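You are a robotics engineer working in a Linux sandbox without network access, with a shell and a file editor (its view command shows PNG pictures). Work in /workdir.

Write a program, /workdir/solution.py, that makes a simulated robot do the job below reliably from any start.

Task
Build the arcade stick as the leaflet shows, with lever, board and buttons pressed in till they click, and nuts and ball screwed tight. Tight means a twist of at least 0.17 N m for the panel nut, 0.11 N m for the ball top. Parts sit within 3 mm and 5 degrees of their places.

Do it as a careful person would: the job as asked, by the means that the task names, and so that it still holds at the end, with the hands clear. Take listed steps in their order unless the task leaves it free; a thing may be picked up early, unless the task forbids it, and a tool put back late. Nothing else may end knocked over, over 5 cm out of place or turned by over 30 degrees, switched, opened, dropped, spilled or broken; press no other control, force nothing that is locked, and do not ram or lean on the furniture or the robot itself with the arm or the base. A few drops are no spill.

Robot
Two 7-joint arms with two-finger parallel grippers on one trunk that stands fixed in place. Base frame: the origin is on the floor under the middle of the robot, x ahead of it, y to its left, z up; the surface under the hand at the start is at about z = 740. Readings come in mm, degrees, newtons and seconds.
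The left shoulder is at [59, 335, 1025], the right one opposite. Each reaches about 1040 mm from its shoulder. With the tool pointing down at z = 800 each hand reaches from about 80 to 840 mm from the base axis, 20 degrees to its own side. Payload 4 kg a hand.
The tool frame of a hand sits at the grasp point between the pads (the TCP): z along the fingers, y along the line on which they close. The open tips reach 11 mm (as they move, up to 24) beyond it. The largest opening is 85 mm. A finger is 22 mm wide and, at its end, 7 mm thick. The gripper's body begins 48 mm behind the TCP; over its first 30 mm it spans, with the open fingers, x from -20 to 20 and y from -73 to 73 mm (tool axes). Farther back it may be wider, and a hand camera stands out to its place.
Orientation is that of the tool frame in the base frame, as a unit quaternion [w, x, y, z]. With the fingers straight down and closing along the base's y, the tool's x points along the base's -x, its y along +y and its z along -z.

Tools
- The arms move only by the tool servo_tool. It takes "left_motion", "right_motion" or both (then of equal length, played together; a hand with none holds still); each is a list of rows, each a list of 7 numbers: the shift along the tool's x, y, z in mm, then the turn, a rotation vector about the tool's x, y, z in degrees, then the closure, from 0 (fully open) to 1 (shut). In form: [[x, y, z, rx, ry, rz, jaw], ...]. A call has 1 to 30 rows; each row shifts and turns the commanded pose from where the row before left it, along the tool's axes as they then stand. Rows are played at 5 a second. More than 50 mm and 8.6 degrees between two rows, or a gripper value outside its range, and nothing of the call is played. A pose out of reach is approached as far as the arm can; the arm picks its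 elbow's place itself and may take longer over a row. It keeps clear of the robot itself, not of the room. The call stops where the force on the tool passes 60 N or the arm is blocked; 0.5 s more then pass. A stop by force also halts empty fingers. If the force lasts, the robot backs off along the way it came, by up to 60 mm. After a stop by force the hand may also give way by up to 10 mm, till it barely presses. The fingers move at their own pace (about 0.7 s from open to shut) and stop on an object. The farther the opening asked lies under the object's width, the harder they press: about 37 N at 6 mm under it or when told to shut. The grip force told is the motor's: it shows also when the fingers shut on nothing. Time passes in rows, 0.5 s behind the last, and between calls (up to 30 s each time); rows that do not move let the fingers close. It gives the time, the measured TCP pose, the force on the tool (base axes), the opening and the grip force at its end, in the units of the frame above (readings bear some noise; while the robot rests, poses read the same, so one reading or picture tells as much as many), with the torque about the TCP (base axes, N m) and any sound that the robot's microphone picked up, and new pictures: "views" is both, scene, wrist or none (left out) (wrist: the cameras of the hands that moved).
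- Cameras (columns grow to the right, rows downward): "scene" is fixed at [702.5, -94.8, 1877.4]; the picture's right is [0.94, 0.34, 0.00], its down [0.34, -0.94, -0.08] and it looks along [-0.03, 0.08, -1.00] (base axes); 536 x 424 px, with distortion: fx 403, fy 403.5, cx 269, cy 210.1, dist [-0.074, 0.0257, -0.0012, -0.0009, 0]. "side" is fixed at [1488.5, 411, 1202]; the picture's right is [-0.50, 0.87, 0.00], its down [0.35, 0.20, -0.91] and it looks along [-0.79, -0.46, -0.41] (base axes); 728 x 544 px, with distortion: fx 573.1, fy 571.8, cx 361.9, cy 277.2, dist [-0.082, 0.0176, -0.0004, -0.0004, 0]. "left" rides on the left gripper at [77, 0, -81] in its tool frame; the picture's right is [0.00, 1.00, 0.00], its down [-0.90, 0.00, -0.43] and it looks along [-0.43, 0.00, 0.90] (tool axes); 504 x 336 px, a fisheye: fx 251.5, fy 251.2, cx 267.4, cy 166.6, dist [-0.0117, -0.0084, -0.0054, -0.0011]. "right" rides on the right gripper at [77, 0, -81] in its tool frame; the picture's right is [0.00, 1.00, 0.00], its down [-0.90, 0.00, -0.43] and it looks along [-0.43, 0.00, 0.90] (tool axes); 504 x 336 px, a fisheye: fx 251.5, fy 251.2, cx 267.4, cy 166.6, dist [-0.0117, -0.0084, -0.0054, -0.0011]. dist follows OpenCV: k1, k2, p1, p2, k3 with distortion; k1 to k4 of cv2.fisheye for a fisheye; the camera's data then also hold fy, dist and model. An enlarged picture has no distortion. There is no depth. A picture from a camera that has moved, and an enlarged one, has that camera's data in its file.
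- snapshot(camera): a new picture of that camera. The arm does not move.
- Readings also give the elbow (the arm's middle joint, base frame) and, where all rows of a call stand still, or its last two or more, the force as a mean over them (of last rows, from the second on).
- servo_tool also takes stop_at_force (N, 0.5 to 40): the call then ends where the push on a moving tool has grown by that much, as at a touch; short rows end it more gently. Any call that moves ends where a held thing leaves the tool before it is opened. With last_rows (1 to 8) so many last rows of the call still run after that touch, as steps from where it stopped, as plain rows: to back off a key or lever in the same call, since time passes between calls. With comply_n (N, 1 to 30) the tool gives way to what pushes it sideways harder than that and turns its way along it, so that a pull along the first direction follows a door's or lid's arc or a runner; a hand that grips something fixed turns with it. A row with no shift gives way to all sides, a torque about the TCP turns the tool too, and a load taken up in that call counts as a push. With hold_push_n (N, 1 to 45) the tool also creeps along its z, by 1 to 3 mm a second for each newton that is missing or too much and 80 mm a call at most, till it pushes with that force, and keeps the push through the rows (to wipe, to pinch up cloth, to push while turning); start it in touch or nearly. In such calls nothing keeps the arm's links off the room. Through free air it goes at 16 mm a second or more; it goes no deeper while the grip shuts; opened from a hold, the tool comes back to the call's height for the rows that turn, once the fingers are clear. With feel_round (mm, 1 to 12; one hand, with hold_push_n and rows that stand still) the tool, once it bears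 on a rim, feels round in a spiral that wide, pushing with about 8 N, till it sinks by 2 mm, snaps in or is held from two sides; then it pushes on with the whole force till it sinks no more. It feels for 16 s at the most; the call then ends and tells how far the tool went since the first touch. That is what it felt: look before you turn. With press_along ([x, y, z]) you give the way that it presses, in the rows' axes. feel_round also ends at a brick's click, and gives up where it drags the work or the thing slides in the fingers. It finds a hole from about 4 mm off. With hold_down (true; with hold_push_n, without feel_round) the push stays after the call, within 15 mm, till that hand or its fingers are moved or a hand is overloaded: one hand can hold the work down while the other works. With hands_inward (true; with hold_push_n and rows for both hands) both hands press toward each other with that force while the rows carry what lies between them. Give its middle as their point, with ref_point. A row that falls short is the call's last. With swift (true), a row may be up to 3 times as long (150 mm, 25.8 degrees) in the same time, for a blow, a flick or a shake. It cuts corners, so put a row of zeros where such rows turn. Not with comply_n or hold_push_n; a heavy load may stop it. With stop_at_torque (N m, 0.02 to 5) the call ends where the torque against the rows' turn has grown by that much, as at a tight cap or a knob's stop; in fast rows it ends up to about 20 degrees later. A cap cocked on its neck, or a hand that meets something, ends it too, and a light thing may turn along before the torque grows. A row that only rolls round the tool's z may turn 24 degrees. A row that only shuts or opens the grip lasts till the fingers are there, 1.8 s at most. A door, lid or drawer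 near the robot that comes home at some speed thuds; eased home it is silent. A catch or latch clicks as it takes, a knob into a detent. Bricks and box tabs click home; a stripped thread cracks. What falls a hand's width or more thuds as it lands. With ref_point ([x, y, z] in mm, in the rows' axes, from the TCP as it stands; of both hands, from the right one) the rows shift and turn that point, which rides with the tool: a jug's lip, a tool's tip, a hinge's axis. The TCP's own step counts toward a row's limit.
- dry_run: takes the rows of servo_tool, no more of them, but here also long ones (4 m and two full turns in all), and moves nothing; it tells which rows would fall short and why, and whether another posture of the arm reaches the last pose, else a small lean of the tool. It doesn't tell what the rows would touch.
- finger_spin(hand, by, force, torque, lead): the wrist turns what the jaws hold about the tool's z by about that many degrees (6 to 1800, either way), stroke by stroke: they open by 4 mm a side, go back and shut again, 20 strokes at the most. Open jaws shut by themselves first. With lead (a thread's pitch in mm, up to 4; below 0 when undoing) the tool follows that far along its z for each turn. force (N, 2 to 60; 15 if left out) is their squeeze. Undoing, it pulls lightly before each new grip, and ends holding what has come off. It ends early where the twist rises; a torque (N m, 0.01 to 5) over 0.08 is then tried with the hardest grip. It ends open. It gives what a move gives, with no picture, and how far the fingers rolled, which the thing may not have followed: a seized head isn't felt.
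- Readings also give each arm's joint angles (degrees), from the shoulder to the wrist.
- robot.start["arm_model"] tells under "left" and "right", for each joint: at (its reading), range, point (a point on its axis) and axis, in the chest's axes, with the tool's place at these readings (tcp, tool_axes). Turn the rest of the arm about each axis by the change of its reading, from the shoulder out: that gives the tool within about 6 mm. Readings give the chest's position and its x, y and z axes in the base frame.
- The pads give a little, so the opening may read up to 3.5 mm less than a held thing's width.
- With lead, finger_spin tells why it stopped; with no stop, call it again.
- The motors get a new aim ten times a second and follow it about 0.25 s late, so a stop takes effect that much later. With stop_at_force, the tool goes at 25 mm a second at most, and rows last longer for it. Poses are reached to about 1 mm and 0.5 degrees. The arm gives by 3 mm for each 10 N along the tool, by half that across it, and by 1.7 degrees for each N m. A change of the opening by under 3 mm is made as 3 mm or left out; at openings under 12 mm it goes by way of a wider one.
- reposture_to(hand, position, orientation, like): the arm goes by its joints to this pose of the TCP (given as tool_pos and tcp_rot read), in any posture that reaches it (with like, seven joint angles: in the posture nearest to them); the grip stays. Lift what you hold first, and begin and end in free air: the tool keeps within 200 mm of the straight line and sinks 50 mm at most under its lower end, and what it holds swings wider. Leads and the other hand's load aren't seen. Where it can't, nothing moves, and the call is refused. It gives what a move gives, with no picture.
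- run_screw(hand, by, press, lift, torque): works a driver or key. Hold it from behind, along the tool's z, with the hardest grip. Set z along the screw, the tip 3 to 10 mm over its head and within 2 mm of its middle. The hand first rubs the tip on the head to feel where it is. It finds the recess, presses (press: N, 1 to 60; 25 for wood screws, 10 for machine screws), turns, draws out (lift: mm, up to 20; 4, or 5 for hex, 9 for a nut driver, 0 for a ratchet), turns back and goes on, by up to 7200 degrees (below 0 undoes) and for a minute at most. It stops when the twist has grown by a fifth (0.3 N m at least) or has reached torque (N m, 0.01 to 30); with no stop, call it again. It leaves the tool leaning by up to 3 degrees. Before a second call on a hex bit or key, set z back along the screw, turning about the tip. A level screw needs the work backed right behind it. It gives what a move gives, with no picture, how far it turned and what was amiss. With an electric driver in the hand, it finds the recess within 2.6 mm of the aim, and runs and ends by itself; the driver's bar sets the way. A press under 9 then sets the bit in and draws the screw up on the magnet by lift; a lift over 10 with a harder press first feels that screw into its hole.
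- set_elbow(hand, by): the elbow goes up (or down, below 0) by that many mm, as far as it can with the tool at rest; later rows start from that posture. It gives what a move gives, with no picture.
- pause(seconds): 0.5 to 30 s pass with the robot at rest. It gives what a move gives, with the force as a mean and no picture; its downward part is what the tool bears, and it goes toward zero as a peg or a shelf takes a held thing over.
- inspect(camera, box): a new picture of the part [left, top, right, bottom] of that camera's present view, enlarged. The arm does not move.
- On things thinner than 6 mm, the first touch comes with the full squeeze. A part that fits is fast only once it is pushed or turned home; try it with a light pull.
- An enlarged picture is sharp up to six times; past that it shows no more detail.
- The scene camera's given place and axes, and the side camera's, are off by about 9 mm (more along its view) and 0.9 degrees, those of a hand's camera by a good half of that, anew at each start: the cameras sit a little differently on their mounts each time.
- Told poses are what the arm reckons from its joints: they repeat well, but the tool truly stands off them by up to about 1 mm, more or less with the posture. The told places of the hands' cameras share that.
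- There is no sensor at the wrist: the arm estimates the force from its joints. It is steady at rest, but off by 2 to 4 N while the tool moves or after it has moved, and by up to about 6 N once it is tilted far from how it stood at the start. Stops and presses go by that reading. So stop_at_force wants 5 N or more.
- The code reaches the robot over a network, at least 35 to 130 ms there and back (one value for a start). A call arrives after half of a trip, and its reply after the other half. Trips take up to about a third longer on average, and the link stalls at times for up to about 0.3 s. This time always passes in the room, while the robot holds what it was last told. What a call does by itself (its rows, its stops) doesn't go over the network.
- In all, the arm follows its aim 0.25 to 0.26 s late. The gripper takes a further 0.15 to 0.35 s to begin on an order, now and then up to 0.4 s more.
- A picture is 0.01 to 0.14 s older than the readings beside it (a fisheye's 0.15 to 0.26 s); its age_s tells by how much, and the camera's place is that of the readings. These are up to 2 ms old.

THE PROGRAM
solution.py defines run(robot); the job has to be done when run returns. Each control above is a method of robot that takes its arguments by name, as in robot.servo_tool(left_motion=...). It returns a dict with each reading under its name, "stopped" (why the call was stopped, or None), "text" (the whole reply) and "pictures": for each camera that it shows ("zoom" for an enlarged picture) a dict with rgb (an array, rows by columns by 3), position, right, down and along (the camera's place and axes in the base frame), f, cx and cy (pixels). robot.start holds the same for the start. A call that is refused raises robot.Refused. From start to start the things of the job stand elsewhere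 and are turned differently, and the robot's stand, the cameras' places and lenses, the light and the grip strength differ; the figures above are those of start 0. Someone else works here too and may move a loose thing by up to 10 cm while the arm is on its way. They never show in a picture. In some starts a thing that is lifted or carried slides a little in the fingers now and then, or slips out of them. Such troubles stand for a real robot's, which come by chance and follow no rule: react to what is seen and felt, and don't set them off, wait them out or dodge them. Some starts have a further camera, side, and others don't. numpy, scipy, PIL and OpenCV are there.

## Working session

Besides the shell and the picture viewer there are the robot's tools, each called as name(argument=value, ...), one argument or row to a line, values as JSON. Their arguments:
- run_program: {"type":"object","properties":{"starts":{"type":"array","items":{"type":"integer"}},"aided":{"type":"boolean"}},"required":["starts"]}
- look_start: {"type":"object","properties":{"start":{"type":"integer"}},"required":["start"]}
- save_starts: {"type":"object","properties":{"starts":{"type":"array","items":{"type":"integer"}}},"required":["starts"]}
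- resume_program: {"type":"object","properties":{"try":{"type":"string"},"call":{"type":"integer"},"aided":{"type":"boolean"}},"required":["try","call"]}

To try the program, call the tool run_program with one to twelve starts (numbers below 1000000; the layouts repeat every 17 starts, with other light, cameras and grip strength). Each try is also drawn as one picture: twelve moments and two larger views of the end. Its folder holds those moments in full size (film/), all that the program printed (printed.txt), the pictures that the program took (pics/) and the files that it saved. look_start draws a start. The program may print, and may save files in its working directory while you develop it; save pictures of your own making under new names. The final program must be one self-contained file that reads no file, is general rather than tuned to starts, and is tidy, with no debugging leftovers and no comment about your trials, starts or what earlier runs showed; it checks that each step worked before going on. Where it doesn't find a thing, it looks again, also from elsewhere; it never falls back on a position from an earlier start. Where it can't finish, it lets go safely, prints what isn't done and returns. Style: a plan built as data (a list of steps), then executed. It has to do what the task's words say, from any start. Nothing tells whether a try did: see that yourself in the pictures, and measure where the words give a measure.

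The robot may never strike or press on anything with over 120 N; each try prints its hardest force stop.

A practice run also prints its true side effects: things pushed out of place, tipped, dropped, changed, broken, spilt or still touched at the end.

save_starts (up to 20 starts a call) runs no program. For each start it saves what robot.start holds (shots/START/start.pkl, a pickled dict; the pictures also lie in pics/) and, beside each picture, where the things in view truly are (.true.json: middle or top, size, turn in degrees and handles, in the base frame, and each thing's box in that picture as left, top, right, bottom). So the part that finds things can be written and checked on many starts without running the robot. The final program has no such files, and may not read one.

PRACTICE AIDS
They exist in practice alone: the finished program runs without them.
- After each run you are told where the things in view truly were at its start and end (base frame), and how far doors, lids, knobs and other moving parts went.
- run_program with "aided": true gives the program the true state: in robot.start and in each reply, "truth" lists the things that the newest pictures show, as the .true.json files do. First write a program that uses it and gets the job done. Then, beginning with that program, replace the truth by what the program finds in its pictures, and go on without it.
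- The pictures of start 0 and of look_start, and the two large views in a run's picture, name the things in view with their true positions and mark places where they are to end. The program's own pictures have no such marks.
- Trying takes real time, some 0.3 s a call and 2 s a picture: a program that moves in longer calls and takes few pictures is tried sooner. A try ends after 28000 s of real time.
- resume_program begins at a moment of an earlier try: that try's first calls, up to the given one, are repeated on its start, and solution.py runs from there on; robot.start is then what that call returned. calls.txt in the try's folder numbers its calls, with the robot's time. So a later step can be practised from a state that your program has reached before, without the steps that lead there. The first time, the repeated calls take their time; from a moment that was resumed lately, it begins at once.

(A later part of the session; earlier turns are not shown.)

```bash
cd /workdir && wc -l src/*.py
```

```text
    94 src/a_geom.py
    83 src/b_kin.py
   134 src/c_shot.py
   240 src/d_solid.py
   148 src/e_parts.py
   347 src/f_hand.py
   159 src/g_sight.py
   275 src/h_bench.py
   280 src/i_carry.py
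   376 src/j_build.py
    44 src/k_plan.py
  2180 total
ctx3: src/h_bench.py (calibration, locate, check_load), src/i_carry.py (holds, stage, slide). ./lg RUN PATTERN = compact log. dev1: trace(), check(b,name), resume(robot,pkl,cls), fake_bench(s,cls), plot(b)
Arm follows COMMANDED pose within ~0.4 mm (stiction noise), corrections from measured pose overshoot -> track commanded pose.
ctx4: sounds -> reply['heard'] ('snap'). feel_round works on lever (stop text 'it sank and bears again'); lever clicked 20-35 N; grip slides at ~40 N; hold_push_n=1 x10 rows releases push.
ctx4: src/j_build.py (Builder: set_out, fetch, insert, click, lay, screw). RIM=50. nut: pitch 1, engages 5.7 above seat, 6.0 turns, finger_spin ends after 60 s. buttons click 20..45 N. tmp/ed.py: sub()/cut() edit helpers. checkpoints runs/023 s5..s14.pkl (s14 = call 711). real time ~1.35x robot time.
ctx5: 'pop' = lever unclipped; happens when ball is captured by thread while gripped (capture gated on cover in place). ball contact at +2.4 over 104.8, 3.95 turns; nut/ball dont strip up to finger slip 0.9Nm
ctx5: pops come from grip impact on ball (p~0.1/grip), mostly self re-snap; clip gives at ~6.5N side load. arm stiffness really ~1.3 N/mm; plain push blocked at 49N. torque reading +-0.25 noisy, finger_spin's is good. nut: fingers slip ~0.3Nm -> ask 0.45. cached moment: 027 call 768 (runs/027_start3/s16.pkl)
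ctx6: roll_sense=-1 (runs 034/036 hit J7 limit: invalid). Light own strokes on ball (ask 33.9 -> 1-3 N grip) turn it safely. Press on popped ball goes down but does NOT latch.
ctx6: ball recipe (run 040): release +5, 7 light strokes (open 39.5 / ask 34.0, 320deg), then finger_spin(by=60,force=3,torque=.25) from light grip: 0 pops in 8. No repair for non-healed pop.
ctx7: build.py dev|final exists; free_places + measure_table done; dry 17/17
ctx8: popped lever sits on a 1.3mm spring (gives at click force), lifting 5 mm + two-finger press on ball does not latch (run 046, resume 045_start45 call 893)
ctx8: REPAIR works: undo ball (5 strokes of -320, ask 30), put it down, press shaft tip with shut fingers -> snap (run 047). ask 34.0 is barely touching (ball ~34.2); 5.3 N/mm. replay of 893 calls = 29 min
ctx9: ask 33.6 hits the 1mm->20N rule (ball reads 34.7) -> use 33.9. 34's 'unreachable button' was a false sighting in the other kit (x=1151)
ctx9: 050: 100,102 WHOLE JOB OK. light strokes pop weak clips once ball is down -> 4 strokes then centred finger_spin(55) singles (0 pops in 9, run 052). cached 050_start103 call 850
ctx10: lying lever flip check in locate
ctx10: run 054 (108-116): ok 108,109,113,114; FAIL 110 (ball not onto shaft), 111,116 (no arm can get at small button), 112 (panel on studs), 115 (cover 4x, ball pops 8x). next fresh 117
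```

```bash
cd /workdir && cat src/e_parts.py src/f_hand.py
```

```text
# ---------------------------------------------------------------- the kit, in mm; origins lie under the middle

TABLE = 740.0
FLOOR, RIM, DECK = 8.0, 50.0, 54.0
LEVER_AT, BOARD_AT = (-82, -24), (-70, 42)
STUDS = [(-115, 58), (115, 58)]
BUTTON_HOLES = {"red": [(-20, -57), (-20, -17)], "yellow": [(19, -44), (19, -4)],
                "green": [(58, -44), (58, -4)], "blue": [(97, -51), (97, -11)]}
BIG_HOLES = [hole for column in BUTTON_HOLES.values() for hole in column]
SMALL_HOLES = [(19, 56), (58, 56)]
EASEL_LEAN = 29.7
PITCH = 1.0


class Grip(collections.namedtuple("Grip", "point closing width bite play", defaults=[14.0])):
    """The fingers close along closing (None: any way across the thing's axis), their tips bite past the point."""

    @property
    def opening(self):
        return self.width + self.play


class Kind:
    """A kind of thing.

    rests: how it can lie, as its frame over a point of the table. period: the turn after which it is the same.
    grips: the first one is for fitting it. pinches: rough grips, only for setting it elsewhere.
    """

    def __init__(self, solid, grips=(), pinches=(), period=0, lying=None, inverted=None, height=0.0, usual="upright"):
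        self.solid, self.grips, self.pinches, self.period, self.usual = solid, list(grips), list(pinches), period, usual
        self.rests = {"upright": frame(p=Z * height)}
        for name, tilt in (("lying", lying), ("inverted", inverted)):
            if tilt:
                R = rot(Y * tilt)
                low = (solid.cloud @ R.T)[:, 2].min()
                self.rests[name] = frame(R, -(R @ solid.middle) * (1, 1, 0) - low * Z)


def box(x, y, z0, z1, at=(0, 0)):
    return (at[0] - x, at[1] - y, z0), (at[0] + x, at[1] + y, z1)


def slants(point, u, v, bite):
    """Grips at a slant on the rectangle that u and v span round the point."""
    ways = [math.cos(a) * unit(u) + math.sin(a) * unit(v) for a in np.radians(range(15, 180, 15))]
    return [Grip(point, way, abs(way @ u) + abs(way @ v), bite) for way in ways]


def button(r, flange, plunger, usual):
    solid = Solid([(0, 0, r, 2.7, 27), (0, 0, flange, 27, 29.7), (0, 0, plunger, 30.7, 34), (0, 0, r - 2, 0, 2.6)])
    return Kind(solid, [Grip((0, 0, 28.3), None, 2 * flange, 5)], slants((0, 0, 17), 2 * flange * Y, 33 * Z, 8), lying=85, inverted=180, usual=usual)


BRACKETS = [box(*size, 15, 15, np.add(LEVER_AT, np.multiply(at, (i, j))))
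            for i in (-1, 1) for j in (-1, 1) for size, at in (((6, 1.5), (20, 27.9)), ((1.5, 6), (27.9, 20)))]
CASE = Kind(Solid(
    [(x, y, r, FLOOR, top) for x, y in STUDS for r, top in ((6, RIM), (3, 66))]
    + [(BOARD_AT[0] + x, BOARD_AT[1], r, FLOOR, top) for x in (-24, 24) for r, top in ((5, 13.5), (2, 19))],
    [box(130, 1.5, 0, RIM, (0, y)) for y in (-83.5, 83.5)] + [box(1.5, 85, 0, RIM, (x, 0)) for x in (-128.5, 128.5)]
    + [box(130, 85, 0, FLOOR)], patches=BRACKETS + [box(126.3, 81.6, FLOOR, FLOOR)]), period=360)
CASE_MARKS = Solid(CASE.solid.cylinders, patches=BRACKETS)
PANEL = Kind(Solid(
    boxes=[box(130, 85, 0, 4)],
    rings=[(x, y, r, 4) for holes, r in ((BIG_HOLES, 15), (SMALL_HOLES, 12), ([LEVER_AT], 8), (STUDS, 3.3))
           for x, y in holes]),
    [Grip((*np.mean(pair, 0), 4), Y, 10, 10, 21) for pair in BUTTON_HOLES.values()], period=360, height=12.0)
LEVER = Kind(
    Solid([(0, 0, 10, 32.5, 35), (0, 0, 3.9, 35, 79.5), (0, 0, 3, 79.5, 88)], [box(26, 26, 0, 30), box(26, 26, 30, 32.5)],
          patches=[box(13.2, 0, 8.7, 22.5, (0, s)) for s in (-26, 26)] + [box(0, 13.2, 8.7, 22.5, (s, 0)) for s in (-26, 26)]),
    [Grip((0, 0, 29), Y, 52, 6.5), Grip((0, 0, 18), Y, 52, 8)],
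    slants((-4, 0, 16), 52 * Y, 32.5 * Z, 9) + [Grip((-17, 0, 16), Z, 32.5, 3), Grip((0, 0, 52), Y, 7.8, 7)],
    period=90, lying=90, usual="lying")
BOARD = Kind(
    Solid(boxes=[box(30, 17, 0, 1.6)] + [box(17, 4.5, 1.6, 13, (0, y)) for y in (-12.5, 12.5)],
          rings=[(x, 0, 2.4, 1.6) for x in (-24, 24)], patches=[box(5, 5, 3, 3)]),
    [Grip((0, 0, 8), Y, 34, 4.5)], slants((0, 0, 8), 34 * Y, 34 * X, 4.5), period=180)
BUTTON, SMALL = button(14.85, 17, 12.7, "upright"), button(11.85, 14, 9.7, "lying")
NUT = Kind(Solid([(0, 0, 12.8, 0, 10)], rings=[(0, 0, 3.3, 10)]), [Grip((0, 0, 6), None, 25.6, 2.5)])
SLEEVE = Kind(Solid([(0, 0, 7, 0, 40.6)], rings=[(0, 0, 4.3, 40.6)]), [Grip((0, 0, 28), None, 14, 5)], lying=90)
COVER = Kind(Solid([(0, 0, 19, 0, 1.6), (0, 0, 9.6, 1.6, 11.4)], rings=[(0, 0, 7.2, 11.4)]), [Grip((0, 0, 7), None, 19.2, 3.5)])
BALL = Kind(Solid(sphere=17.5), [Grip((0, 0, 0), None, 35, 8)], height=17.3)
LEAFLET = Kind(Solid(boxes=[((-210, -3, 0), (210, 0, 305))]), period=360)
LEAFLET.rests["upright"] = frame(rot(X * EASEL_LEAN), Z)
EASEL_FOOT = Solid(boxes=[((-210, -180, 0), (210, -10, 12)), ((-180, -165, 0), (180, -95, 160))])


class Thing:
    def __init__(self, name, kind, colour=None, pose=None):
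        self.name, self.kind, self.colour, self.pose = name, kind, colour, pose
        self.solid, self.seat = kind.solid, None
        self.last, self.measured, self.visited, self.vain = None, None, [], []

    @property
    def middle(self):
        return apply(self.pose, self.kind.solid.middle)

    @property
    def rest(self):
        up = self.pose[2, 2]
        return "upright" if up > 0.7 else "inverted" if up < -0.7 else "lying"

    def same_spot(self, A, B):
        return self.solid.radius < 70 and np.linalg.norm(apply(A, self.solid.middle) - apply(B, self.solid.middle)) < 12

    def nearest_twin(self, pose):
        """Of the poses that look the same as this one, that which is turned least from the thing's own."""
        twins = [pose @ flat(0, 0, 0, turn) for turn in range(0, 360, self.kind.period or 2)]
        return max(twins, key=lambda T: (T[:3, :3] * self.pose[:3, :3]).sum())

    def likelihood(self, pose):
        """How much a sighting counts, given where the thing was last and where it was looked for in vain."""
        P = apply(pose, self.kind.solid.middle)
        far = self.last is not None and np.linalg.norm((P - self.last)[:2]) > 150
        return 0.75 ** far * 0.7 ** sum(np.linalg.norm(P - Q) < 15 for Q in self.vain)

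    def bodies(self, pose=None):
        """The solids that it stands in the way with."""
        pose = self.pose if pose is None else pose
        foot = [(EASEL_FOOT, pose @ inverse(LEAFLET.rests["upright"]))] if self.kind is LEAFLET else []
        return [(self.solid, pose)] + foot


def kit():
    things = [Thing("leaflet", LEAFLET, "grey"), Thing("case", CASE, "grey"), Thing("panel", PANEL, "grey"),
              Thing("lever", LEVER, "white"), Thing("board", BOARD, "green"), Thing("sleeve", SLEEVE, "red"),
              Thing("dust cover", COVER, "black"), Thing("ball", BALL, "red")]
    for _ in range(2):
        things += [Thing("nut", NUT, "brass"), Thing("small button", SMALL, "white")]
        things += [Thing(colour + " button", BUTTON, colour) for colour in BUTTON_HOLES]
    return things


def clearance(bodies, centres, radii):
    """For each row of spheres, the least room between them and the bodies, counted up to 40 mm."""
    P, r = centres.reshape(-1, 3), np.broadcast_to(radii, centres.shape[:-1]).ravel()
    room = np.full(len(P), 40.0)
    for solid, T in bodies:
        corners = apply(T, solid.cloud)
        low, high = corners.min(0) - 40, corners.max(0) + 40
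        near = np.flatnonzero(P[:, 2] - r < high[2])
        for axis in (0, 1):
            near = near[(P[near, axis] + r[near] > low[axis]) & (P[near, axis] - r[near] < high[axis])]
        if len(near):
            room[near] = np.minimum(room[near], solid.distance(apply(inverse(T), P[near])) - r[near])
    return room.reshape(centres.shape[:-1]).min(-1)


# ---------------------------------------------------------------- the hands

SPAN = (262.0, 726.0)
STAND = 125.0
PUSH = 50.0


class Trouble(Exception):
    """A step didn't go as it should; it may after a fresh look."""


class Defeat(Exception):
    """Something went wrong that the hands can't mend."""


def tip(opening):
    """How far the fingertips reach beyond the TCP."""
    return math.sqrt(57 ** 2 - (opening / 2 - 5.5) ** 2) - 32.8


def hand_spheres(opening):
    """The gripper and its camera as spheres (x, y, z, r) in the tool frame."""
    h, t = opening / 2, tip(opening)
    half = [(x, h + 1, t - 1, 1) for x in (-10, 10)] + [(x, h + 6, t - 1, 1) for x in (-10, 10)]
    half += [(x, h + 3.5, t - z, 3.5) for x in (-7.5, 0, 7.5) for z in (3.5, 11, 19, 27, 34)]
    half += [(x, h + 9, t - z, 4) for x in (-4, 4) for z in (10, 19, 28)]
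    half += [(x, h + y, t - 48, 11) for x in (-7, 7) for y in (7, 17)]
    half += [(x, 44 + opening / 5.3, -70, 13) for x in (-6, 6)]
    half += [(0, 22, -68, 20), (-41, 10, -84, 16), (52, 25, -131, 23)]
    rest = [(0, 0, -68, 20), (80, 0, -87, 25), (50, 0, -100, 22), (0, 0, -100, 41), (0, 0, -130, 43)]
    rest += [(0, 0, z, 48) for z in (-165, -205, -245, -280)]
    return np.array(half + [(x, -y, z, r) for x, y, z, r in half] + rest, float)


def gripper(opening):
    """What the fingers hide from the hand's camera."""
    h, t = opening / 2, tip(opening)
    side = [((-11, h, t - 38), (11, h + 7.5, t)), ((-8, h, t - 38), (8, h + 13, t - 8)), ((-19.5, h - 2, t - 62), (19.5, h + 30, t - 38))]
    other = [((a[0], -b[1], a[2]), (b[0], -a[1], b[2])) for a, b in side]
    return Solid(boxes=side + other + [((-20, -60, -100), (20, 60, -48))])


def placed(poses, spheres):
    return np.einsum("...ij,nj->...ni", poses[..., :3, :3], spheres[:, :3]) + poses[..., None, :3, 3]


class Way:
    """Tool poses that follow each other, the first in free air; note says what they are for."""

    def __init__(self, poses, cost=0.0, note=None, hand=None, posture=None):
        self.poses, self.cost, self.note, self.hand, self.posture = poses, cost, note, hand, posture


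def cheapest(ways):
    return min((way for way in ways if way), key=lambda way: way.cost, default=None)


class Hand:
    def __init__(self, robot, name, readings):
        self.robot, self.name, self.readings = robot, name, readings
        chest = frame(np.array(readings["chest axes"], float).T, readings["chest position"])
        self.arm = Kinematics(readings["arm_model"][name], chest)
        x, y, _ = self.arm.shoulder
        self.trunk = [(Solid([(-20, 0, 35, TABLE, 1900), (x, -y, 80, TABLE, 1500)]), np.eye(4))]
        self.opening = min(85.0, self.width)
        self.load = self.hold = self.grip = self.source = None
        self.lens = readings["pictures"][name]
        self.mount = inverse(self.pose) @ Shot(self.lens).told
        self.fix = np.eye(4)
        self.aim, self.parked, self.sounds = self.pose, False, []

    # readings

    def read(self, key):
        return self.readings[f"{self.name}_{key}"]

    @property
    def pose(self):
        w, x, y, z = self.read("tcp_rot")
        return frame(Rotation.from_quat([x, y, z, w]).as_matrix(), self.read("tool_pos"))

    @property
    def joints(self):
        return np.array(self.read("joint angles"), float)

    @property
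    def force(self):
        return np.array(self.read("ft_force"), float)

    @property
    def width(self):
        return float(self.read("width"))

    @property
    def clicked(self):
        """Whether the last catch that was heard went home and not loose."""
        return re.findall("snap|click|pop", " ".join(self.sounds))[-1:] in (["snap"], ["click"])

    @property
    def popped(self):
        return "pop" in " ".join(self.sounds) and not self.clicked

    # what it can do

    def spheres(self):
        """The hand's spheres with points all over its load."""
        own = hand_spheres(min(85.0, self.width))
        if self.load is None:
            return own
        cloud = self.load.solid.cloud
        axes = [np.linspace(a, b, 2 + int((b - a) / 25)) for a, b in zip(cloud.min(0), cloud.max(0))]
        points = np.vstack([cloud[::1 + len(cloud) // 50], list(itertools.product(*axes))])
        points = points[self.load.solid.distance(points) < 1]
        return np.vstack([own, np.c_[apply(self.hold, points), np.zeros(len(points))]])

    def arm_room(self, points, bodies):
        s = np.linspace(0.1, 1, 10)[:, None]
        links = np.concatenate([points[:, None, a] + s * (points[:, None, b] - points[:, None, a]) for a, b in ((1, 3), (3, 5))], 1)
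        radii = np.r_[[54] * 9, 64, [50] * 9, 58]
        return np.minimum(clearance(bodies + self.trunk, links, radii), (links[..., 2] - radii).min(1) - TABLE)

    def feasible(self, ways, bodies, opening, roll=0):
        """Yields the ways that the arm can follow clear of the bodies, about the cheapest first."""
        ways = [w for w in ways if all(SPAN[0] < s < SPAN[1] for s in self.arm.span(np.array(w.poses)))]
        if not ways:
            return
        spheres, goals = hand_spheres(opening), np.array([w.poses for w in ways])
        spheres = np.vstack([spheres @ flat(0, 0, 0, a) for a in np.linspace(-roll, roll, 1 + 2 * math.ceil(roll / 30))])
        centres, radii = placed(goals, spheres), spheres[:, 3]
        free = ((centres[..., 2] - radii).min((1, 2)) > TABLE + 0.5) & ((centres[..., 0] - radii).min((1, 2)) > STAND)
        room = np.full(len(ways), -1.0)
        room[free] = clearance(bodies, centres[free], radii).min(1)
        stretch = np.maximum(self.arm.span(goals).max(1) - 670, 0)
        cost = np.array([w.cost for w in ways]) + 12 / (1 + np.maximum(room, 0)) + stretch / 20
        order = [i for i in np.argsort(cost, kind="stable") if room[i] > 0]
        for first in range(0, len(order), 16):
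            batch = np.array(order[first:first + 16])
            index, Q = self.arm.postures(goals[batch, -1])
            index, extra = batch[index], np.zeros(len(Q))
            for k in reversed(range(goals.shape[1])):
                if not len(Q):
                    break
                Q, good = self.arm.solve(goals[index, k], Q)
                points, slack = self.arm.chain(Q)[1], self.arm.slack(Q)
                room = self.arm_room(points, bodies)
                extra = np.maximum(extra, 20 / (3 + np.maximum(room, 0)) + 20 / np.maximum(slack, 1))
                good &= (room > 0) & (slack > 5) & (np.abs(Q[:, 6]) < max(45, 170 - roll))
                index, Q, extra = index[good], Q[good], extra[good]
            total = cost[index] + extra + np.abs(Q[:, 2]) / 60 + np.abs(Q - self.joints).max(1) / 90
            ranked = np.argsort(total)
            for i in ranked[np.sort(np.unique(index[ranked], return_index=True)[1])]:
                yield Way(ways[index[i]].poses, total[i], ways[index[i]].note, self, Q[i])

    def route(self, goal, bodies):
        """Postures that lead to the goal clear of the bodies: lifting the arm at the shoulder, or else by a detour."""
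        spheres = self.spheres()

        def room(Q):
            T, points, _ = self.arm.chain(Q)
            centres, radii = placed(T, spheres), spheres[:, 3]
            return np.min([clearance(bodies + self.trunk, centres, radii), (centres[..., 2] - radii).min(1) - TABLE,
                           self.arm_room(points, bodies) + 10], 0)

        def clear(a, b, need):
            return self.arm.slack(b) > 3 and room(np.linspace(a, b, 2 + int(np.abs(b - a).max() / 2.5))).min() >= need

        ends, lifts = room([self.joints, goal]).min() - 1.5, (0, 5, 10, 18, 30, 45, 60)
        pairs = sorted(itertools.product(lifts, lifts), key=lambda pair: sum(pair) + 4 * np.count_nonzero(pair))
        plain = [-np.outer(pair, np.eye(7)[1]) for pair in pairs]
        detours = np.random.default_rng(0).uniform(-1, 1, (300, 2, 7)) * (25, 25, 15, 25, 15, 25, 0) - 15 * np.eye(7)[1]
        detours = sorted(detours, key=np.linalg.norm)
        for need, (up, down) in itertools.product((min(15, ends), min(5, ends - 1)), plain + detours):
            stops = [self.joints, self.joints + up, goal + down, goal]
            if all(clear(stops[i], stops[i + 1], need) for i in (2, 0, 1)):
                return stops
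        raise Trouble(f"the {self.name} arm finds no free way")

    # moving

    def call(self, control, **arguments):
        reply = getattr(self.robot, control)(**arguments)
        self.readings.update({key: value for key, value in reply.items() if key != "pictures"})
        self.sounds += [reply["heard"]] if reply.get("heard") else []
        if self.load and "left the tool" in (reply["stopped"] or ""):
            self.aim = self.pose
            self.play([], 4)
        if self.load and self.width < 2.5:
            thing, self.load, self.aim = self.load, None, self.pose
            thing.pose, thing.last = None, self.pose[:3, 3]
            raise Trouble(f"the {thing.name} has slipped out of the fingers")
        return reply

    def swing(self, posture, pose=None, halvings=2):
        """Goes straight by the joints to a posture; in two halves, where the robot finds no way."""
        T = self.arm.chain(posture)[0][0] if pose is None else pose
        x, y, z, w = Rotation.from_matrix(T[:3, :3]).as_quat().tolist()
        try:
            reply = self.call("reposture_to", hand=self.name, position=T[:3, 3].tolist(), orientation=[w, x, y, z],
                              like=posture.tolist())
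        except self.robot.Refused:
            if not halvings:
                raise
            self.swing((self.joints + posture) / 2, None, halvings - 1)
            return self.swing(posture, pose, halvings - 1)
        self.aim = self.pose if reply["stopped"] else T
        if reply["stopped"]:
            raise Trouble(f"the {self.name} arm stopped on its way: {reply['stopped']}")

    def travel(self, posture, pose, bodies):
        """Goes clear of the bodies to a posture, whose tool pose is given."""
        stops, self.parked = self.route(posture, bodies), False
        vias = []
        for a, b in zip(stops, stops[1:]):
            pieces = math.ceil((np.abs(b - a) / ([55] * 6 + [150])).max())
            vias += [a + (b - a) * (i + 1) / pieces for i in range(pieces)]
        for q in vias[:-1]:
            self.swing(q)
        self.swing(posture, pose)

    def play(self, poses, still=0, **options):
        """Goes through the poses, a row each, and stays for some rows more."""
        jaw = float(np.clip(1 - self.opening / 85, 0, 1))
        steps = [inverse(a) @ b for a, b in zip([self.aim] + poses, poses)]
        rows = [[*S[:3, 3].tolist(), *rotvec(S).tolist(), jaw] for S in steps] + [[0.0] * 6 + [jaw]] * still
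        for first in range(0, len(rows), 30):
            reply = self.call("servo_tool", **{self.name + "_motion": rows[first:first + 30]}, **options)
            if reply["stopped"]:
                break
        self.aim = self.pose if reply["stopped"] or "hold_push_n" in options else ([self.aim] + poses)[-1]
        return reply

    def move(self, goal, pace=20.0, still=0, **options):
        """A straight move of pace mm a row."""
        shift, turn = gap(self.aim, goal)
        return self.play(glide(self.aim, goal, max(1, math.ceil(max(shift, 3.5 * turn) / pace))), still, **options)

    def press(self, seated, above):
        """Comes down on a part that stands so far above its seat, and pushes ever harder till it clicks.

        The arm gives sideways under load; the aim is corrected for that, so that the push stays straight.
        """
        self.move(shifted(seated, Z * (above + 6)), 10, 2)
        rest = self.force
        self.move(shifted(seated, -Z * 2), 3, 1, stop_at_force=7)
        trace("touch", self.pose[:3, 3] - seated[:3, 3])
        for _ in range(14):
            felt, drift = self.force - rest, (self.pose - seated)[:3, 3]
            if self.clicked or felt[2] > PUSH - 2:
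                break
            aside = np.clip(0.25 * felt - 0.5 * drift, -3, 3) * (1, 1, 0)
            if self.move(shifted(self.aim, aside - Z * np.clip(0.3 * (PUSH - felt[2]), 1.5, 5)), 2.5, 3)["stopped"]:
                break
        trace("pressed", self.force - rest, (self.pose - seated)[:3, 3], self.sounds)
        if not self.clicked:
            self.play([], 15, hold_push_n=45)
            trace("leaned", self.force - rest, (self.pose - seated)[:3, 3], self.sounds)
            self.play([], 10, hold_push_n=1)
        self.move(shifted(seated, Z * 10), 5)

    def twist(self, by):
        """Rolls the tool about its own axis, clockwise as seen from above."""
        rows = max(1, math.ceil(abs(by) / 23))
        return self.play([self.aim @ flat(0, 0, 0, by * (i + 1) / rows) for i in range(rows)])

    def wind_back(self, to):
        """Twists till the last joint stands so many degrees short of the middle of its range."""
        self.twist(-to - self.joints[6] * self.arm.roll_sense)

    def settle(self, point, along):
        """Bobs the hand, whose joints stick a little, till it stands level with the point along a direction."""
        for _ in range(10):
            short = (point - self.pose[:3, 3]) @ along
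            trace("settle", short)
            if abs(short) < 0.16:
                return
            goal = shifted(self.aim, 0.5 * short * along)
            self.play([shifted(goal, Z * 2), goal], 1)

    def tap_for_hole(self, sunk, rise):
        """Dips the load, from so far up, at one spot after another till it goes down to the sunk pose's height."""
        spots = [r * heading(a) for r in np.arange(0, 3, 0.25) for a in range(0, 360, 10)]
        lag = np.zeros(3)
        for _ in range(40):
            low = shifted(sunk, spots[0] - lag)
            self.play([shifted(low, Z * rise * k) for k in (1, 1, 0.7, 0.35, 0)], 2)
            off = (self.pose - sunk)[:3, 3]
            trace("tap", spots[0], off, self.force)
            if off[2] < 1.3:
                return True
            lag = 0.5 * (lag + (self.pose - low)[:3, 3] * (1, 1, 0))
            spots = [spot for spot in spots if np.linalg.norm((spot - off)[:2]) > 0.55] or spots
            self.play([shifted(low, Z * rise)])
        return False

    def stroke(self, by, opening, height):
        """Takes a knob on an upright thread with the fingers so far open, and turns it.

        The aim follows where the knob holds the hand, so that the two don't push each other sideways.
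        """
        self.open_to(self.grip.width + 5)
        self.wind_back(by / 2)
        self.move(tool_pose((*self.aim[:2, 3], height), bearing(self.aim[:3, 0])), 2, 1)
        self.open_to(opening)
        for _ in range(4):
            self.twist(by / 4)
            across = self.aim[:3, 1]
            trace("stroke", (self.pose - self.aim)[:3, 3] @ across, self.force @ across, self.read("grip_force"), self.aim[:3, 3], self.sounds)
            self.move(shifted(self.aim, 0.5 * across * ((self.pose - self.aim)[:3, 3] @ across)))

    def spin(self, by, torque, **options):
        """Screws on what is between the fingers. Gives the turns made, and the twist that it took in the end, if any."""
        reply = self.call("finger_spin", hand=self.name, by=by, lead=PITCH, torque=torque, **options)
        self.aim, self.opening, why = self.pose, self.width, reply["stopped"] or ""
        slipped = re.search(r"at about ([0-9.]+) N m", why)
        trace("spun", reply["fingers rolled"], why, self.sounds)
        return reply["fingers rolled"] / 360, float(slipped[1]) if slipped else torque if "torque asked" in why else 0.0

    def roll(self, by, bodies):
        """Turns the last joint alone."""
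        self.travel(self.joints + by * np.eye(7)[6], self.aim @ flat(0, 0, 0, by * self.arm.roll_sense), bodies)

    def open_to(self, opening):
        self.opening = float(np.clip(opening, 0, 85))
        return self.play([], 1)

    def release(self, opening):
        """Leaves the load where it is."""
        self.load.pose, self.load = self.pose @ self.hold, None
        self.open_to(opening)

    def look(self, P=None, half=60.0):
        """A picture from the hand's camera: the whole view, or what lies within half mm of P, enlarged."""
        self.play([], 1)
        if P is None:
            shot = Shot(self.call("snapshot", camera=self.name)["pictures"][self.name], self.fix)
        else:
            whole = Shot(self.lens)
            whole.pose = self.pose @ self.mount @ self.fix
            r = np.clip(half * whole.scale(P), 30, whole.size.min() / 2 - 1)
            uv = np.clip(whole.project(P), r, whole.size - r - 1)
            picture = self.call("inspect", camera=self.name, box=np.r_[uv - r, uv + r].round().astype(int).tolist())
            shot = Shot(picture["pictures"]["zoom"], self.fix)
            shot = Shot(reduced(picture["pictures"]["zoom"], min(1.0, 3.0 / shot.scale(P))), self.fix)
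        shot.blockers = [(gripper(self.width), self.pose)] + (self.load.bodies(self.pose @ self.hold) if self.load else [])
        return shot
```

```bash
cd /workdir && cat src/h_bench.py src/k_plan.py
```

```text
# ---------------------------------------------------------------- what lies where

HOVER = 70.0
WRIST_SPREAD, SCENE_SPREAD = np.array([3, 3, 5, 0.4, 0.4, 0.4]), np.array([6, 6, 10, 0.7, 0.7, 0.7])
UNSEEN = [(Solid(boxes=[((250, -650, TABLE), (1200, 300, 1010))]), np.eye(4))]


class Bench:
    """The two hands, the things on the table, and the cameras that tell where these are."""

    def __init__(self, robot):
        self.robot, readings = robot, dict(robot.start)
        self.hands = [Hand(robot, name, readings) for name in ("left", "right")]
        self.things = kit()
        self.leaflet, self.case, self.panel = self.things[:3]
        self.scene_fix, self.overview, self.table = np.eye(4), None, None
        self.leaflet_home = None

    def bodies(self, *but):
        """What stands in the way."""
        if self.leaflet.pose is None:
            return UNSEEN
        but += tuple(hand.load for hand in self.hands)
        return [body for thing in self.things if thing.pose is not None and thing not in but for body in thing.bodies()]

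    # getting about

    def best_way(self, hands, ways, opening, but=(), roll=0):
        return cheapest(next(hand.feasible(ways, self.bodies(*but), opening, roll), None) for hand in hands)

    def park(self, hand):
        """Puts a hand aside, out of the other's way and of the scene camera's sight."""
        if not hand.parked:
            side = 1 if hand.name == "left" else -1
            way = next(hand.feasible([Way([tool_pose((270, side * 630, 1110), side * 55)])], [], 85))
            hand.travel(way.posture, way.poses[0], self.bodies())
            hand.parked = True

    def go(self, way):
        """Takes a way's hand to where the way begins."""
        for other in self.hands:
            if other is not way.hand:
                self.park(other)
        way.hand.travel(way.posture, way.poses[0], self.bodies())

    # the scene camera

    def photograph(self):
        for hand in self.hands:
            self.park(hand)
        whole = self.robot.snapshot(camera="scene")["pictures"]["scene"]
        size = np.array(whole["rgb"].shape[1::-1])
        tile = size // 3 + 6
        corners = [(size - tile) * ij // 2 for ij in np.ndindex(3, 3)]
        self.overview = [whole] + [self.robot.inspect(camera="scene", box=np.r_[c, c + tile].tolist())["pictures"]["zoom"]
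                                   for c in corners]

    def table_view(self, floor=TABLE):
        """The last overview as seen straight down, with what is out of the arms' reach hidden."""
        whole, *tiles = [Shot(picture, self.scene_fix) for picture in self.overview]
        view = top_view(whole, tiles, (170, -700), (1250, 620), floor)
        P = view.on_plane(np.dstack(np.meshgrid(*map(np.arange, view.size))), floor)
        reach = np.min([np.hypot(*(P - hand.arm.shoulder)[..., :2].T).T for hand in self.hands], 0)
        view.hide(((reach > 1120) | (P[..., 0] < 190)).astype(np.uint8))
        return view

    def loose(self):
        return [thing for thing in self.things if thing.seat is None and thing not in [hand.load for hand in self.hands]]

    def missing(self):
        return [thing for thing in self.loose() if thing.pose is None]

    def survey(self):
        """Finds the loose things in the last overview: on the table, or else in or on the case.

        A pose that a hand's camera has measured is kept for as long as the overview bears it out.
        """
        for thing in self.loose():
            thing.last = thing.last if thing.pose is None else thing.middle
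        handled = [(t.name, t.pose) for t in self.loose() if t.pose is not None and t.pose is t.measured]
        found = identify(self.table_view(), self.loose(), self.on_table)
        for thing in self.loose():
            T = found.get(thing, thing.pose if thing in (self.leaflet, self.case) else None)
            thing.pose = next((P for name, P in handled if name == thing.name and T is not None and thing.same_spot(P, T)), T)
            thing.measured = None if thing.pose is T else thing.pose
        small = [thing for thing in self.missing() if thing.kind is not PANEL]
        if small and self.case.pose is not None:
            floor = TABLE + (FLOOR if self.panel.seat is None else DECK)
            view = self.table_view(floor)
            view.hide(1 - silhouette(view, CASE.solid, self.case.pose))
            for thing in self.things:
                if thing.seat is not None and thing.name in [t.name for t in small]:
                    view.hide(silhouette(view, thing.solid, self.case.pose @ thing.seat))
            for thing, T in identify(view, small, self.on_table, floor).items():
                thing.pose = T
        trace("survey", [t.name for t in self.missing()], report_moves(self))

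    def look_round(self):
        """Looks for missing things with the hands' cameras, from one place after another."""
        for x, y in itertools.product((320, 560, 800), (-330, 0, 330)):
            ways = [Way([tool_pose((x, y, TABLE + height), yaw, lean)], height / 20 + lean / 12)
                    for height in (200, 340) for yaw in range(0, 360, 45) for lean in (0, 25)]
            way = self.missing() and self.best_way(self.hands, ways, 85)
            if way:
                self.go(way)
                way.hand.open_to(85)
                shot = way.hand.look()
                shot.hide(silhouette(shot, gripper(85), way.hand.pose))
                view = top_view(shot, [], (x - 300, y - 300), (x + 300, y + 300), TABLE)
                for thing in self.loose():
                    if thing.pose is not None and thing is not self.leaflet:
                        view.hide(silhouette(view, thing.solid, thing.pose, 3.0))
                for thing, T in identify(view, self.missing(), self.on_table).items():
                    thing.pose = T
                trace("look round", x, y, [t.name for t in self.missing()], shot=view, items=[(t.solid, t.pose) for t in self.loose() if t.pose is not None])

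    def take_stock(self):
        """Finds all loose things afresh; looks again, and from elsewhere, for those that don't show."""
        for _ in range(2):
            self.photograph()
            self.survey()
            if not self.missing():
                return
        self.look_round()
        for thing in self.missing():
            if thing.solid.radius > 70:
                raise Trouble(f"the {thing.name} is nowhere to be seen")

    def measure_table(self, shot):
        """Finds the stretch of table to work on: what the parts span, and on to its near and left edges where they show."""
        feet = np.vstack([apply(T, solid.cloud) for solid, T in self.bodies(self.leaflet)])[:, :2]
        span = np.array([feet.min(0), feet.max(0)])
        self.table = span.copy()
        for axis, end, out in ((0, 0, -1), (1, 1, 1)):
            P = np.full((110, 100, 3), TABLE)
            P[..., axis] = span[end, axis] + out * np.arange(-6, 324, 3)[:, None]
            P[..., 1 - axis] = np.linspace(*span[:, 1 - axis], 100)
            tone = shot.colours(shot.project(P), shot.tone)
            step = np.linalg.norm(np.median(tone[4:] - tone[:-4], axis=1), axis=1)
            if step.max() > 4:
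                self.table[end, axis] = P[max(2, np.argmax(step > 4)), 0, axis]

    def inset(self, P):
        """How far points lie within that stretch."""
        return np.minimum(P[..., :2] - self.table[0], self.table[1] - P[..., :2]).min(-1)

    def on_table(self, P):
        """Whether a part of this kit could lie there."""
        near = min(np.linalg.norm((P - hand.arm.shoulder)[:2]) for hand in self.hands) < 1050
        return near and (self.table is None or P[0] > self.table[0, 0] - 15 and self.inset(P) > -120)

    # the cameras' true places

    def calibrate(self, hand):
        """Finds how the hand's camera sits, by looking at standing buttons from all round. Gives where these are."""
        marks = [t for t in self.things if t.kind is BUTTON and t.pose is not None and t.rest == "upright"]
        if len(marks) < 3:
            raise Trouble("too few buttons show")
        P = np.array([apply(t.pose, CAP) for t in marks])
        crowd = np.exp(-(np.linalg.norm(P[:, None] - P, axis=2) / 150) ** 2).sum(1)
        ways = [Way([tool_pose(p + Z * height, yaw) for height in (125, 34)], 6 * (t.colour == "yellow") - 2 * crowd[i], i)
                for i, (t, p) in enumerate(zip(marks, P)) for yaw in range(0, 360, 45)]
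        way = self.best_way([hand], ways, 85, roll=125)
        if not way:
            raise Trouble(f"the {hand.name} camera gets no view of the buttons")
        self.go(way)
        hand.open_to(85)
        shots = []
        for by in (-120, 120, 120):
            hand.roll(by, self.bodies())
            shots.append(hand.look())
        hand.fix, P, _ = adjust_camera(mark_sightings(shots, marks, P, 50), P, 25.0, WRIST_SPREAD)
        for height, rolls in ((125, (0, -120, -120)), (34, (0, 120, 120))):
            hand.move(frame(hand.aim[:3, :3], P[way.note] + Z * height))
            for by in rolls:
                if by:
                    hand.roll(by, self.bodies())
                shots.append(hand.look(P[way.note], 35))
        hand.move(backed(hand.aim, 90))
        for reach in (12, 4, 3):
            seen = mark_sightings(shots, marks, P, reach)
            hand.fix, P, misses = adjust_camera(seen, P, 25.0, WRIST_SPREAD)
        count = np.bincount([i for (_, i, *_), miss in zip(seen, misses) if miss < 4], minlength=len(marks))
        trace("calibrated", hand.name, count, way.note, np.median(misses), hand.fix[:3, 3], rotvec(hand.fix))
        if count[way.note] < 5:
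            raise Trouble(f"the {hand.name} camera's views of a button don't agree")
        return [(thing, p) for thing, p, n in zip(marks, P, count) if n > 1]

    def get_bearings(self):
        """Finds all things and how the three cameras sit."""
        for hand in self.hands:
            hand.move(shifted(hand.aim, Z * max(0, 1070 - hand.pose[2, 3])), 30)
        self.photograph()
        self.survey()
        marks = [mark for hand in self.hands for mark in self.calibrate(hand)]
        scene = Shot(self.overview[0])
        seen = [(scene, i, scene.project(apply(thing.pose, CAP)), None) for i, (thing, _) in enumerate(marks)]
        self.scene_fix = adjust_camera(seen, np.array([p for _, p in marks]), 0.1, SCENE_SPREAD)[0]
        self.survey()
        if self.missing():
            self.take_stock()
        self.measure_table(Shot(self.overview[0], self.scene_fix))

    # the hands' cameras

    def locate(self, hand, thing, reach=25.0, pivot=None):
        """Measures a thing on the table from where the hand stands; it may have swung far round a pivot.

        Gives how well it showed, and its pose as seen.
        """
        solid = thing.solid
        large = solid.radius > 70
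        shot = hand.look() if large else hand.look(thing.middle, solid.radius + reach + 8)
        if large:
            turns, pivot = (range(-4, 5, 2), thing.middle) if pivot is None else (range(-30, 31, 2), pivot)
            starts = [fit_resting(shot, solid, [shifted(turned(thing.pose, Z * a, pivot), Z * up) for a in turns], reach, True, 4)[1]
                      for up in (0, -4, 4)]
            score, T = best_fit(shot, solid, starts, [3, 3, 3, 0, 0, 1])
        else:
            spot = thing.middle - Z * apply(thing.kind.rests[thing.rest], solid.middle)[2]
            fits = {rest: fit_resting(shot, solid, poses, reach, len(poses) > 1, 5)
                    for rest in thing.kind.rests for poses in [resting(thing.kind, rest, spot, 7.5)]}
            score, T = fits[max(fits, key=lambda rest: fits[rest][0] + 0.1 * (rest == thing.rest))]
            if abs(T[2, 2]) > 0.7:
                T = thing.nearest_twin(T)
            elif thing.kind is LEVER:
                end_for_end = fit_resting(shot, solid, [turned(T, Z * 180, apply(T, Z * 16))], 8)
                score, T = max((score, T), end_for_end, key=lambda fit: fit[0])
        if score < CLEAR or thing.kind is BUTTON and colour_share(shot, thing, T) < 0.3:
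            trace("lost", thing.name, score, shot=shot, items=[(solid, T)])
            thing.vain.append(thing.middle)
            thing.measured = None
            raise Trouble(f"the {thing.name} is not where it was")
        trace("locate", thing.name, score, T[:3, 3] - thing.pose[:3, 3], gap(T, thing.pose)[1], shot=shot, items=[(solid, T)])
        thing.pose = thing.measured = shifted(T, Z * large * (thing.pose[2, 3] - T[2, 3]))
        return score, T

    def locate_seat(self, hand, point):
        """Measures the case, most exactly round this point of it."""
        case = self.case
        for step in (0, 25, 25):
            hand.move(backed(hand.aim, step) @ frame(p=-0.4 * step * X))
            T = self.locate(hand, case, 12)[1]
            P = apply(T, point)
            shot = hand.look(P, 50)
            starts = [T] + [T for _, T in search(shot, case.solid, [T], 6)]
            score, T = best_fit(shot, case.solid, starts, [1, 1, 0, 0, 0, 0.05], pivot=P)
            trace("seat", score, apply(T, point) - P, T[:2, 3], bearing(T[:3, 0]), shot=shot, items=[(case.solid, T)])
            if score > CLEAR:
                case.pose = shifted(T, Z * (TABLE - T[2, 3]))
                return
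        raise Trouble("the case does not show clearly")

    def check_load(self, hand):
        """Measures how the held thing sits between the fingers. Tells whether it was seen well."""
        solid, T = hand.load.solid, hand.pose @ hand.hold
        large = solid.radius > 70
        shot = hand.look() if large else hand.look(apply(T, solid.middle), solid.radius + 14)
        shot.blockers = shot.blockers[:1]
        axes, grip = hand.pose[:3, :3], apply(T, hand.grip.point)
        poses = [turned(T, axes[:, 1] * a, grip) for a in ([0] if solid.sphere else np.array([0, -1, 1, -2, 2]) * (3 if large else 8))]
        found = search(shot, solid, poses, 8, (X, Y) if large else (axes[:, 1], axes[:, 2]))
        freedom = [3, 2, 3, 3, 4, 3] if large else [1, 0.5, 4, 0, 0, 0] if solid.sphere else [1, 0.5, 4, 1, 5, 1]
        score, seen = best_fit(shot, solid, [T] + [T for _, T in found[:2]], freedom, axes=axes, pivot=grip)
        ray = grip - shot.eye
        sunk = (apply(seen, hand.grip.point) - grip) @ axes[:, 2]
        if abs(sunk) < 2.5:
            seen = shifted(seen, -sunk * (axes[:, 2] if large else ray / (ray @ axes[:, 2])))
        hold = inverse(hand.pose) @ seen
        trace("load", hand.load.name, score, sunk, apply(hold, hand.grip.point) - apply(hand.hold, hand.grip.point), rotvec(hold @ inverse(hand.hold)), shot=shot, items=[(solid, seen)])
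        if score > CLEAR:
            hand.hold = hold
        return score > CLEAR


# ---------------------------------------------------------------- the plan

Step = collections.namedtuple("Step", "what action arguments")


def fit_at(part, place, height, entry, home):
    return Fit(part, flat(*place, height, 0), entry, home)


# The leaflet's steps: how, which part goes where in the case, and the figures that the action needs.
FITTINGS = [
    (Builder.click, fit_at("lever", LEVER_AT, FLOOR, 8, 3.5), 32.5, 30),
    (Builder.click, fit_at("board", BOARD_AT, 13.5, 6, 2), 13, 18),
    (Builder.close_case, fit_at("panel", (0, 0), RIM, 46, 0)),
    *[(Builder.screw, fit_at("nut", stud, DECK, 12, 6), 0.17) for stud in STUDS],
    *[(Builder.click, fit_at(colour + " button", hole, DECK - 27, 27, 13), 34, 0)
      for colour, holes in BUTTON_HOLES.items() for hole in holes],
    *[(Builder.click, fit_at("small button", hole, DECK - 27, 27, 13), 34, 0) for hole in SMALL_HOLES],
    (Builder.slip_on, fit_at("sleeve", LEVER_AT, 43.5, 53, 0)),
    (Builder.slip_on, fit_at("dust cover", LEVER_AT, DECK, 42, 0)),
    (Builder.crown, fit_at("ball", LEVER_AT, 103.2, 10.5, 6.6), 0.11),
]
PLAN = [
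    Step("find the parts", Builder.get_bearings, []),
    Step("set the case out", Builder.set_out, [[fit for _, fit, *_ in FITTINGS]]),
    *[Step(f"fit the {fit.part}", action, [fit, *figures]) for action, fit, *figures in FITTINGS],
    Step("put the leaflet back", Builder.restore_easel, []),
]


def run(robot):
    builder, left = Builder(robot), list(PLAN)
    try:
        while left:
            builder.attempt(left[0])
            left.pop(0)
            check(builder, f"s{len(PLAN) - len(left)}")
    except Defeat as defeat:
        undone = collections.Counter(step.what for step in left)
        print(f"Stopped at '{left[0].what}': {defeat}.")
        print("Not done:", ", ".join(what + f" ({count} of them)" * (count > 1) for what, count in undone.items()))
    builder.withdraw()
```

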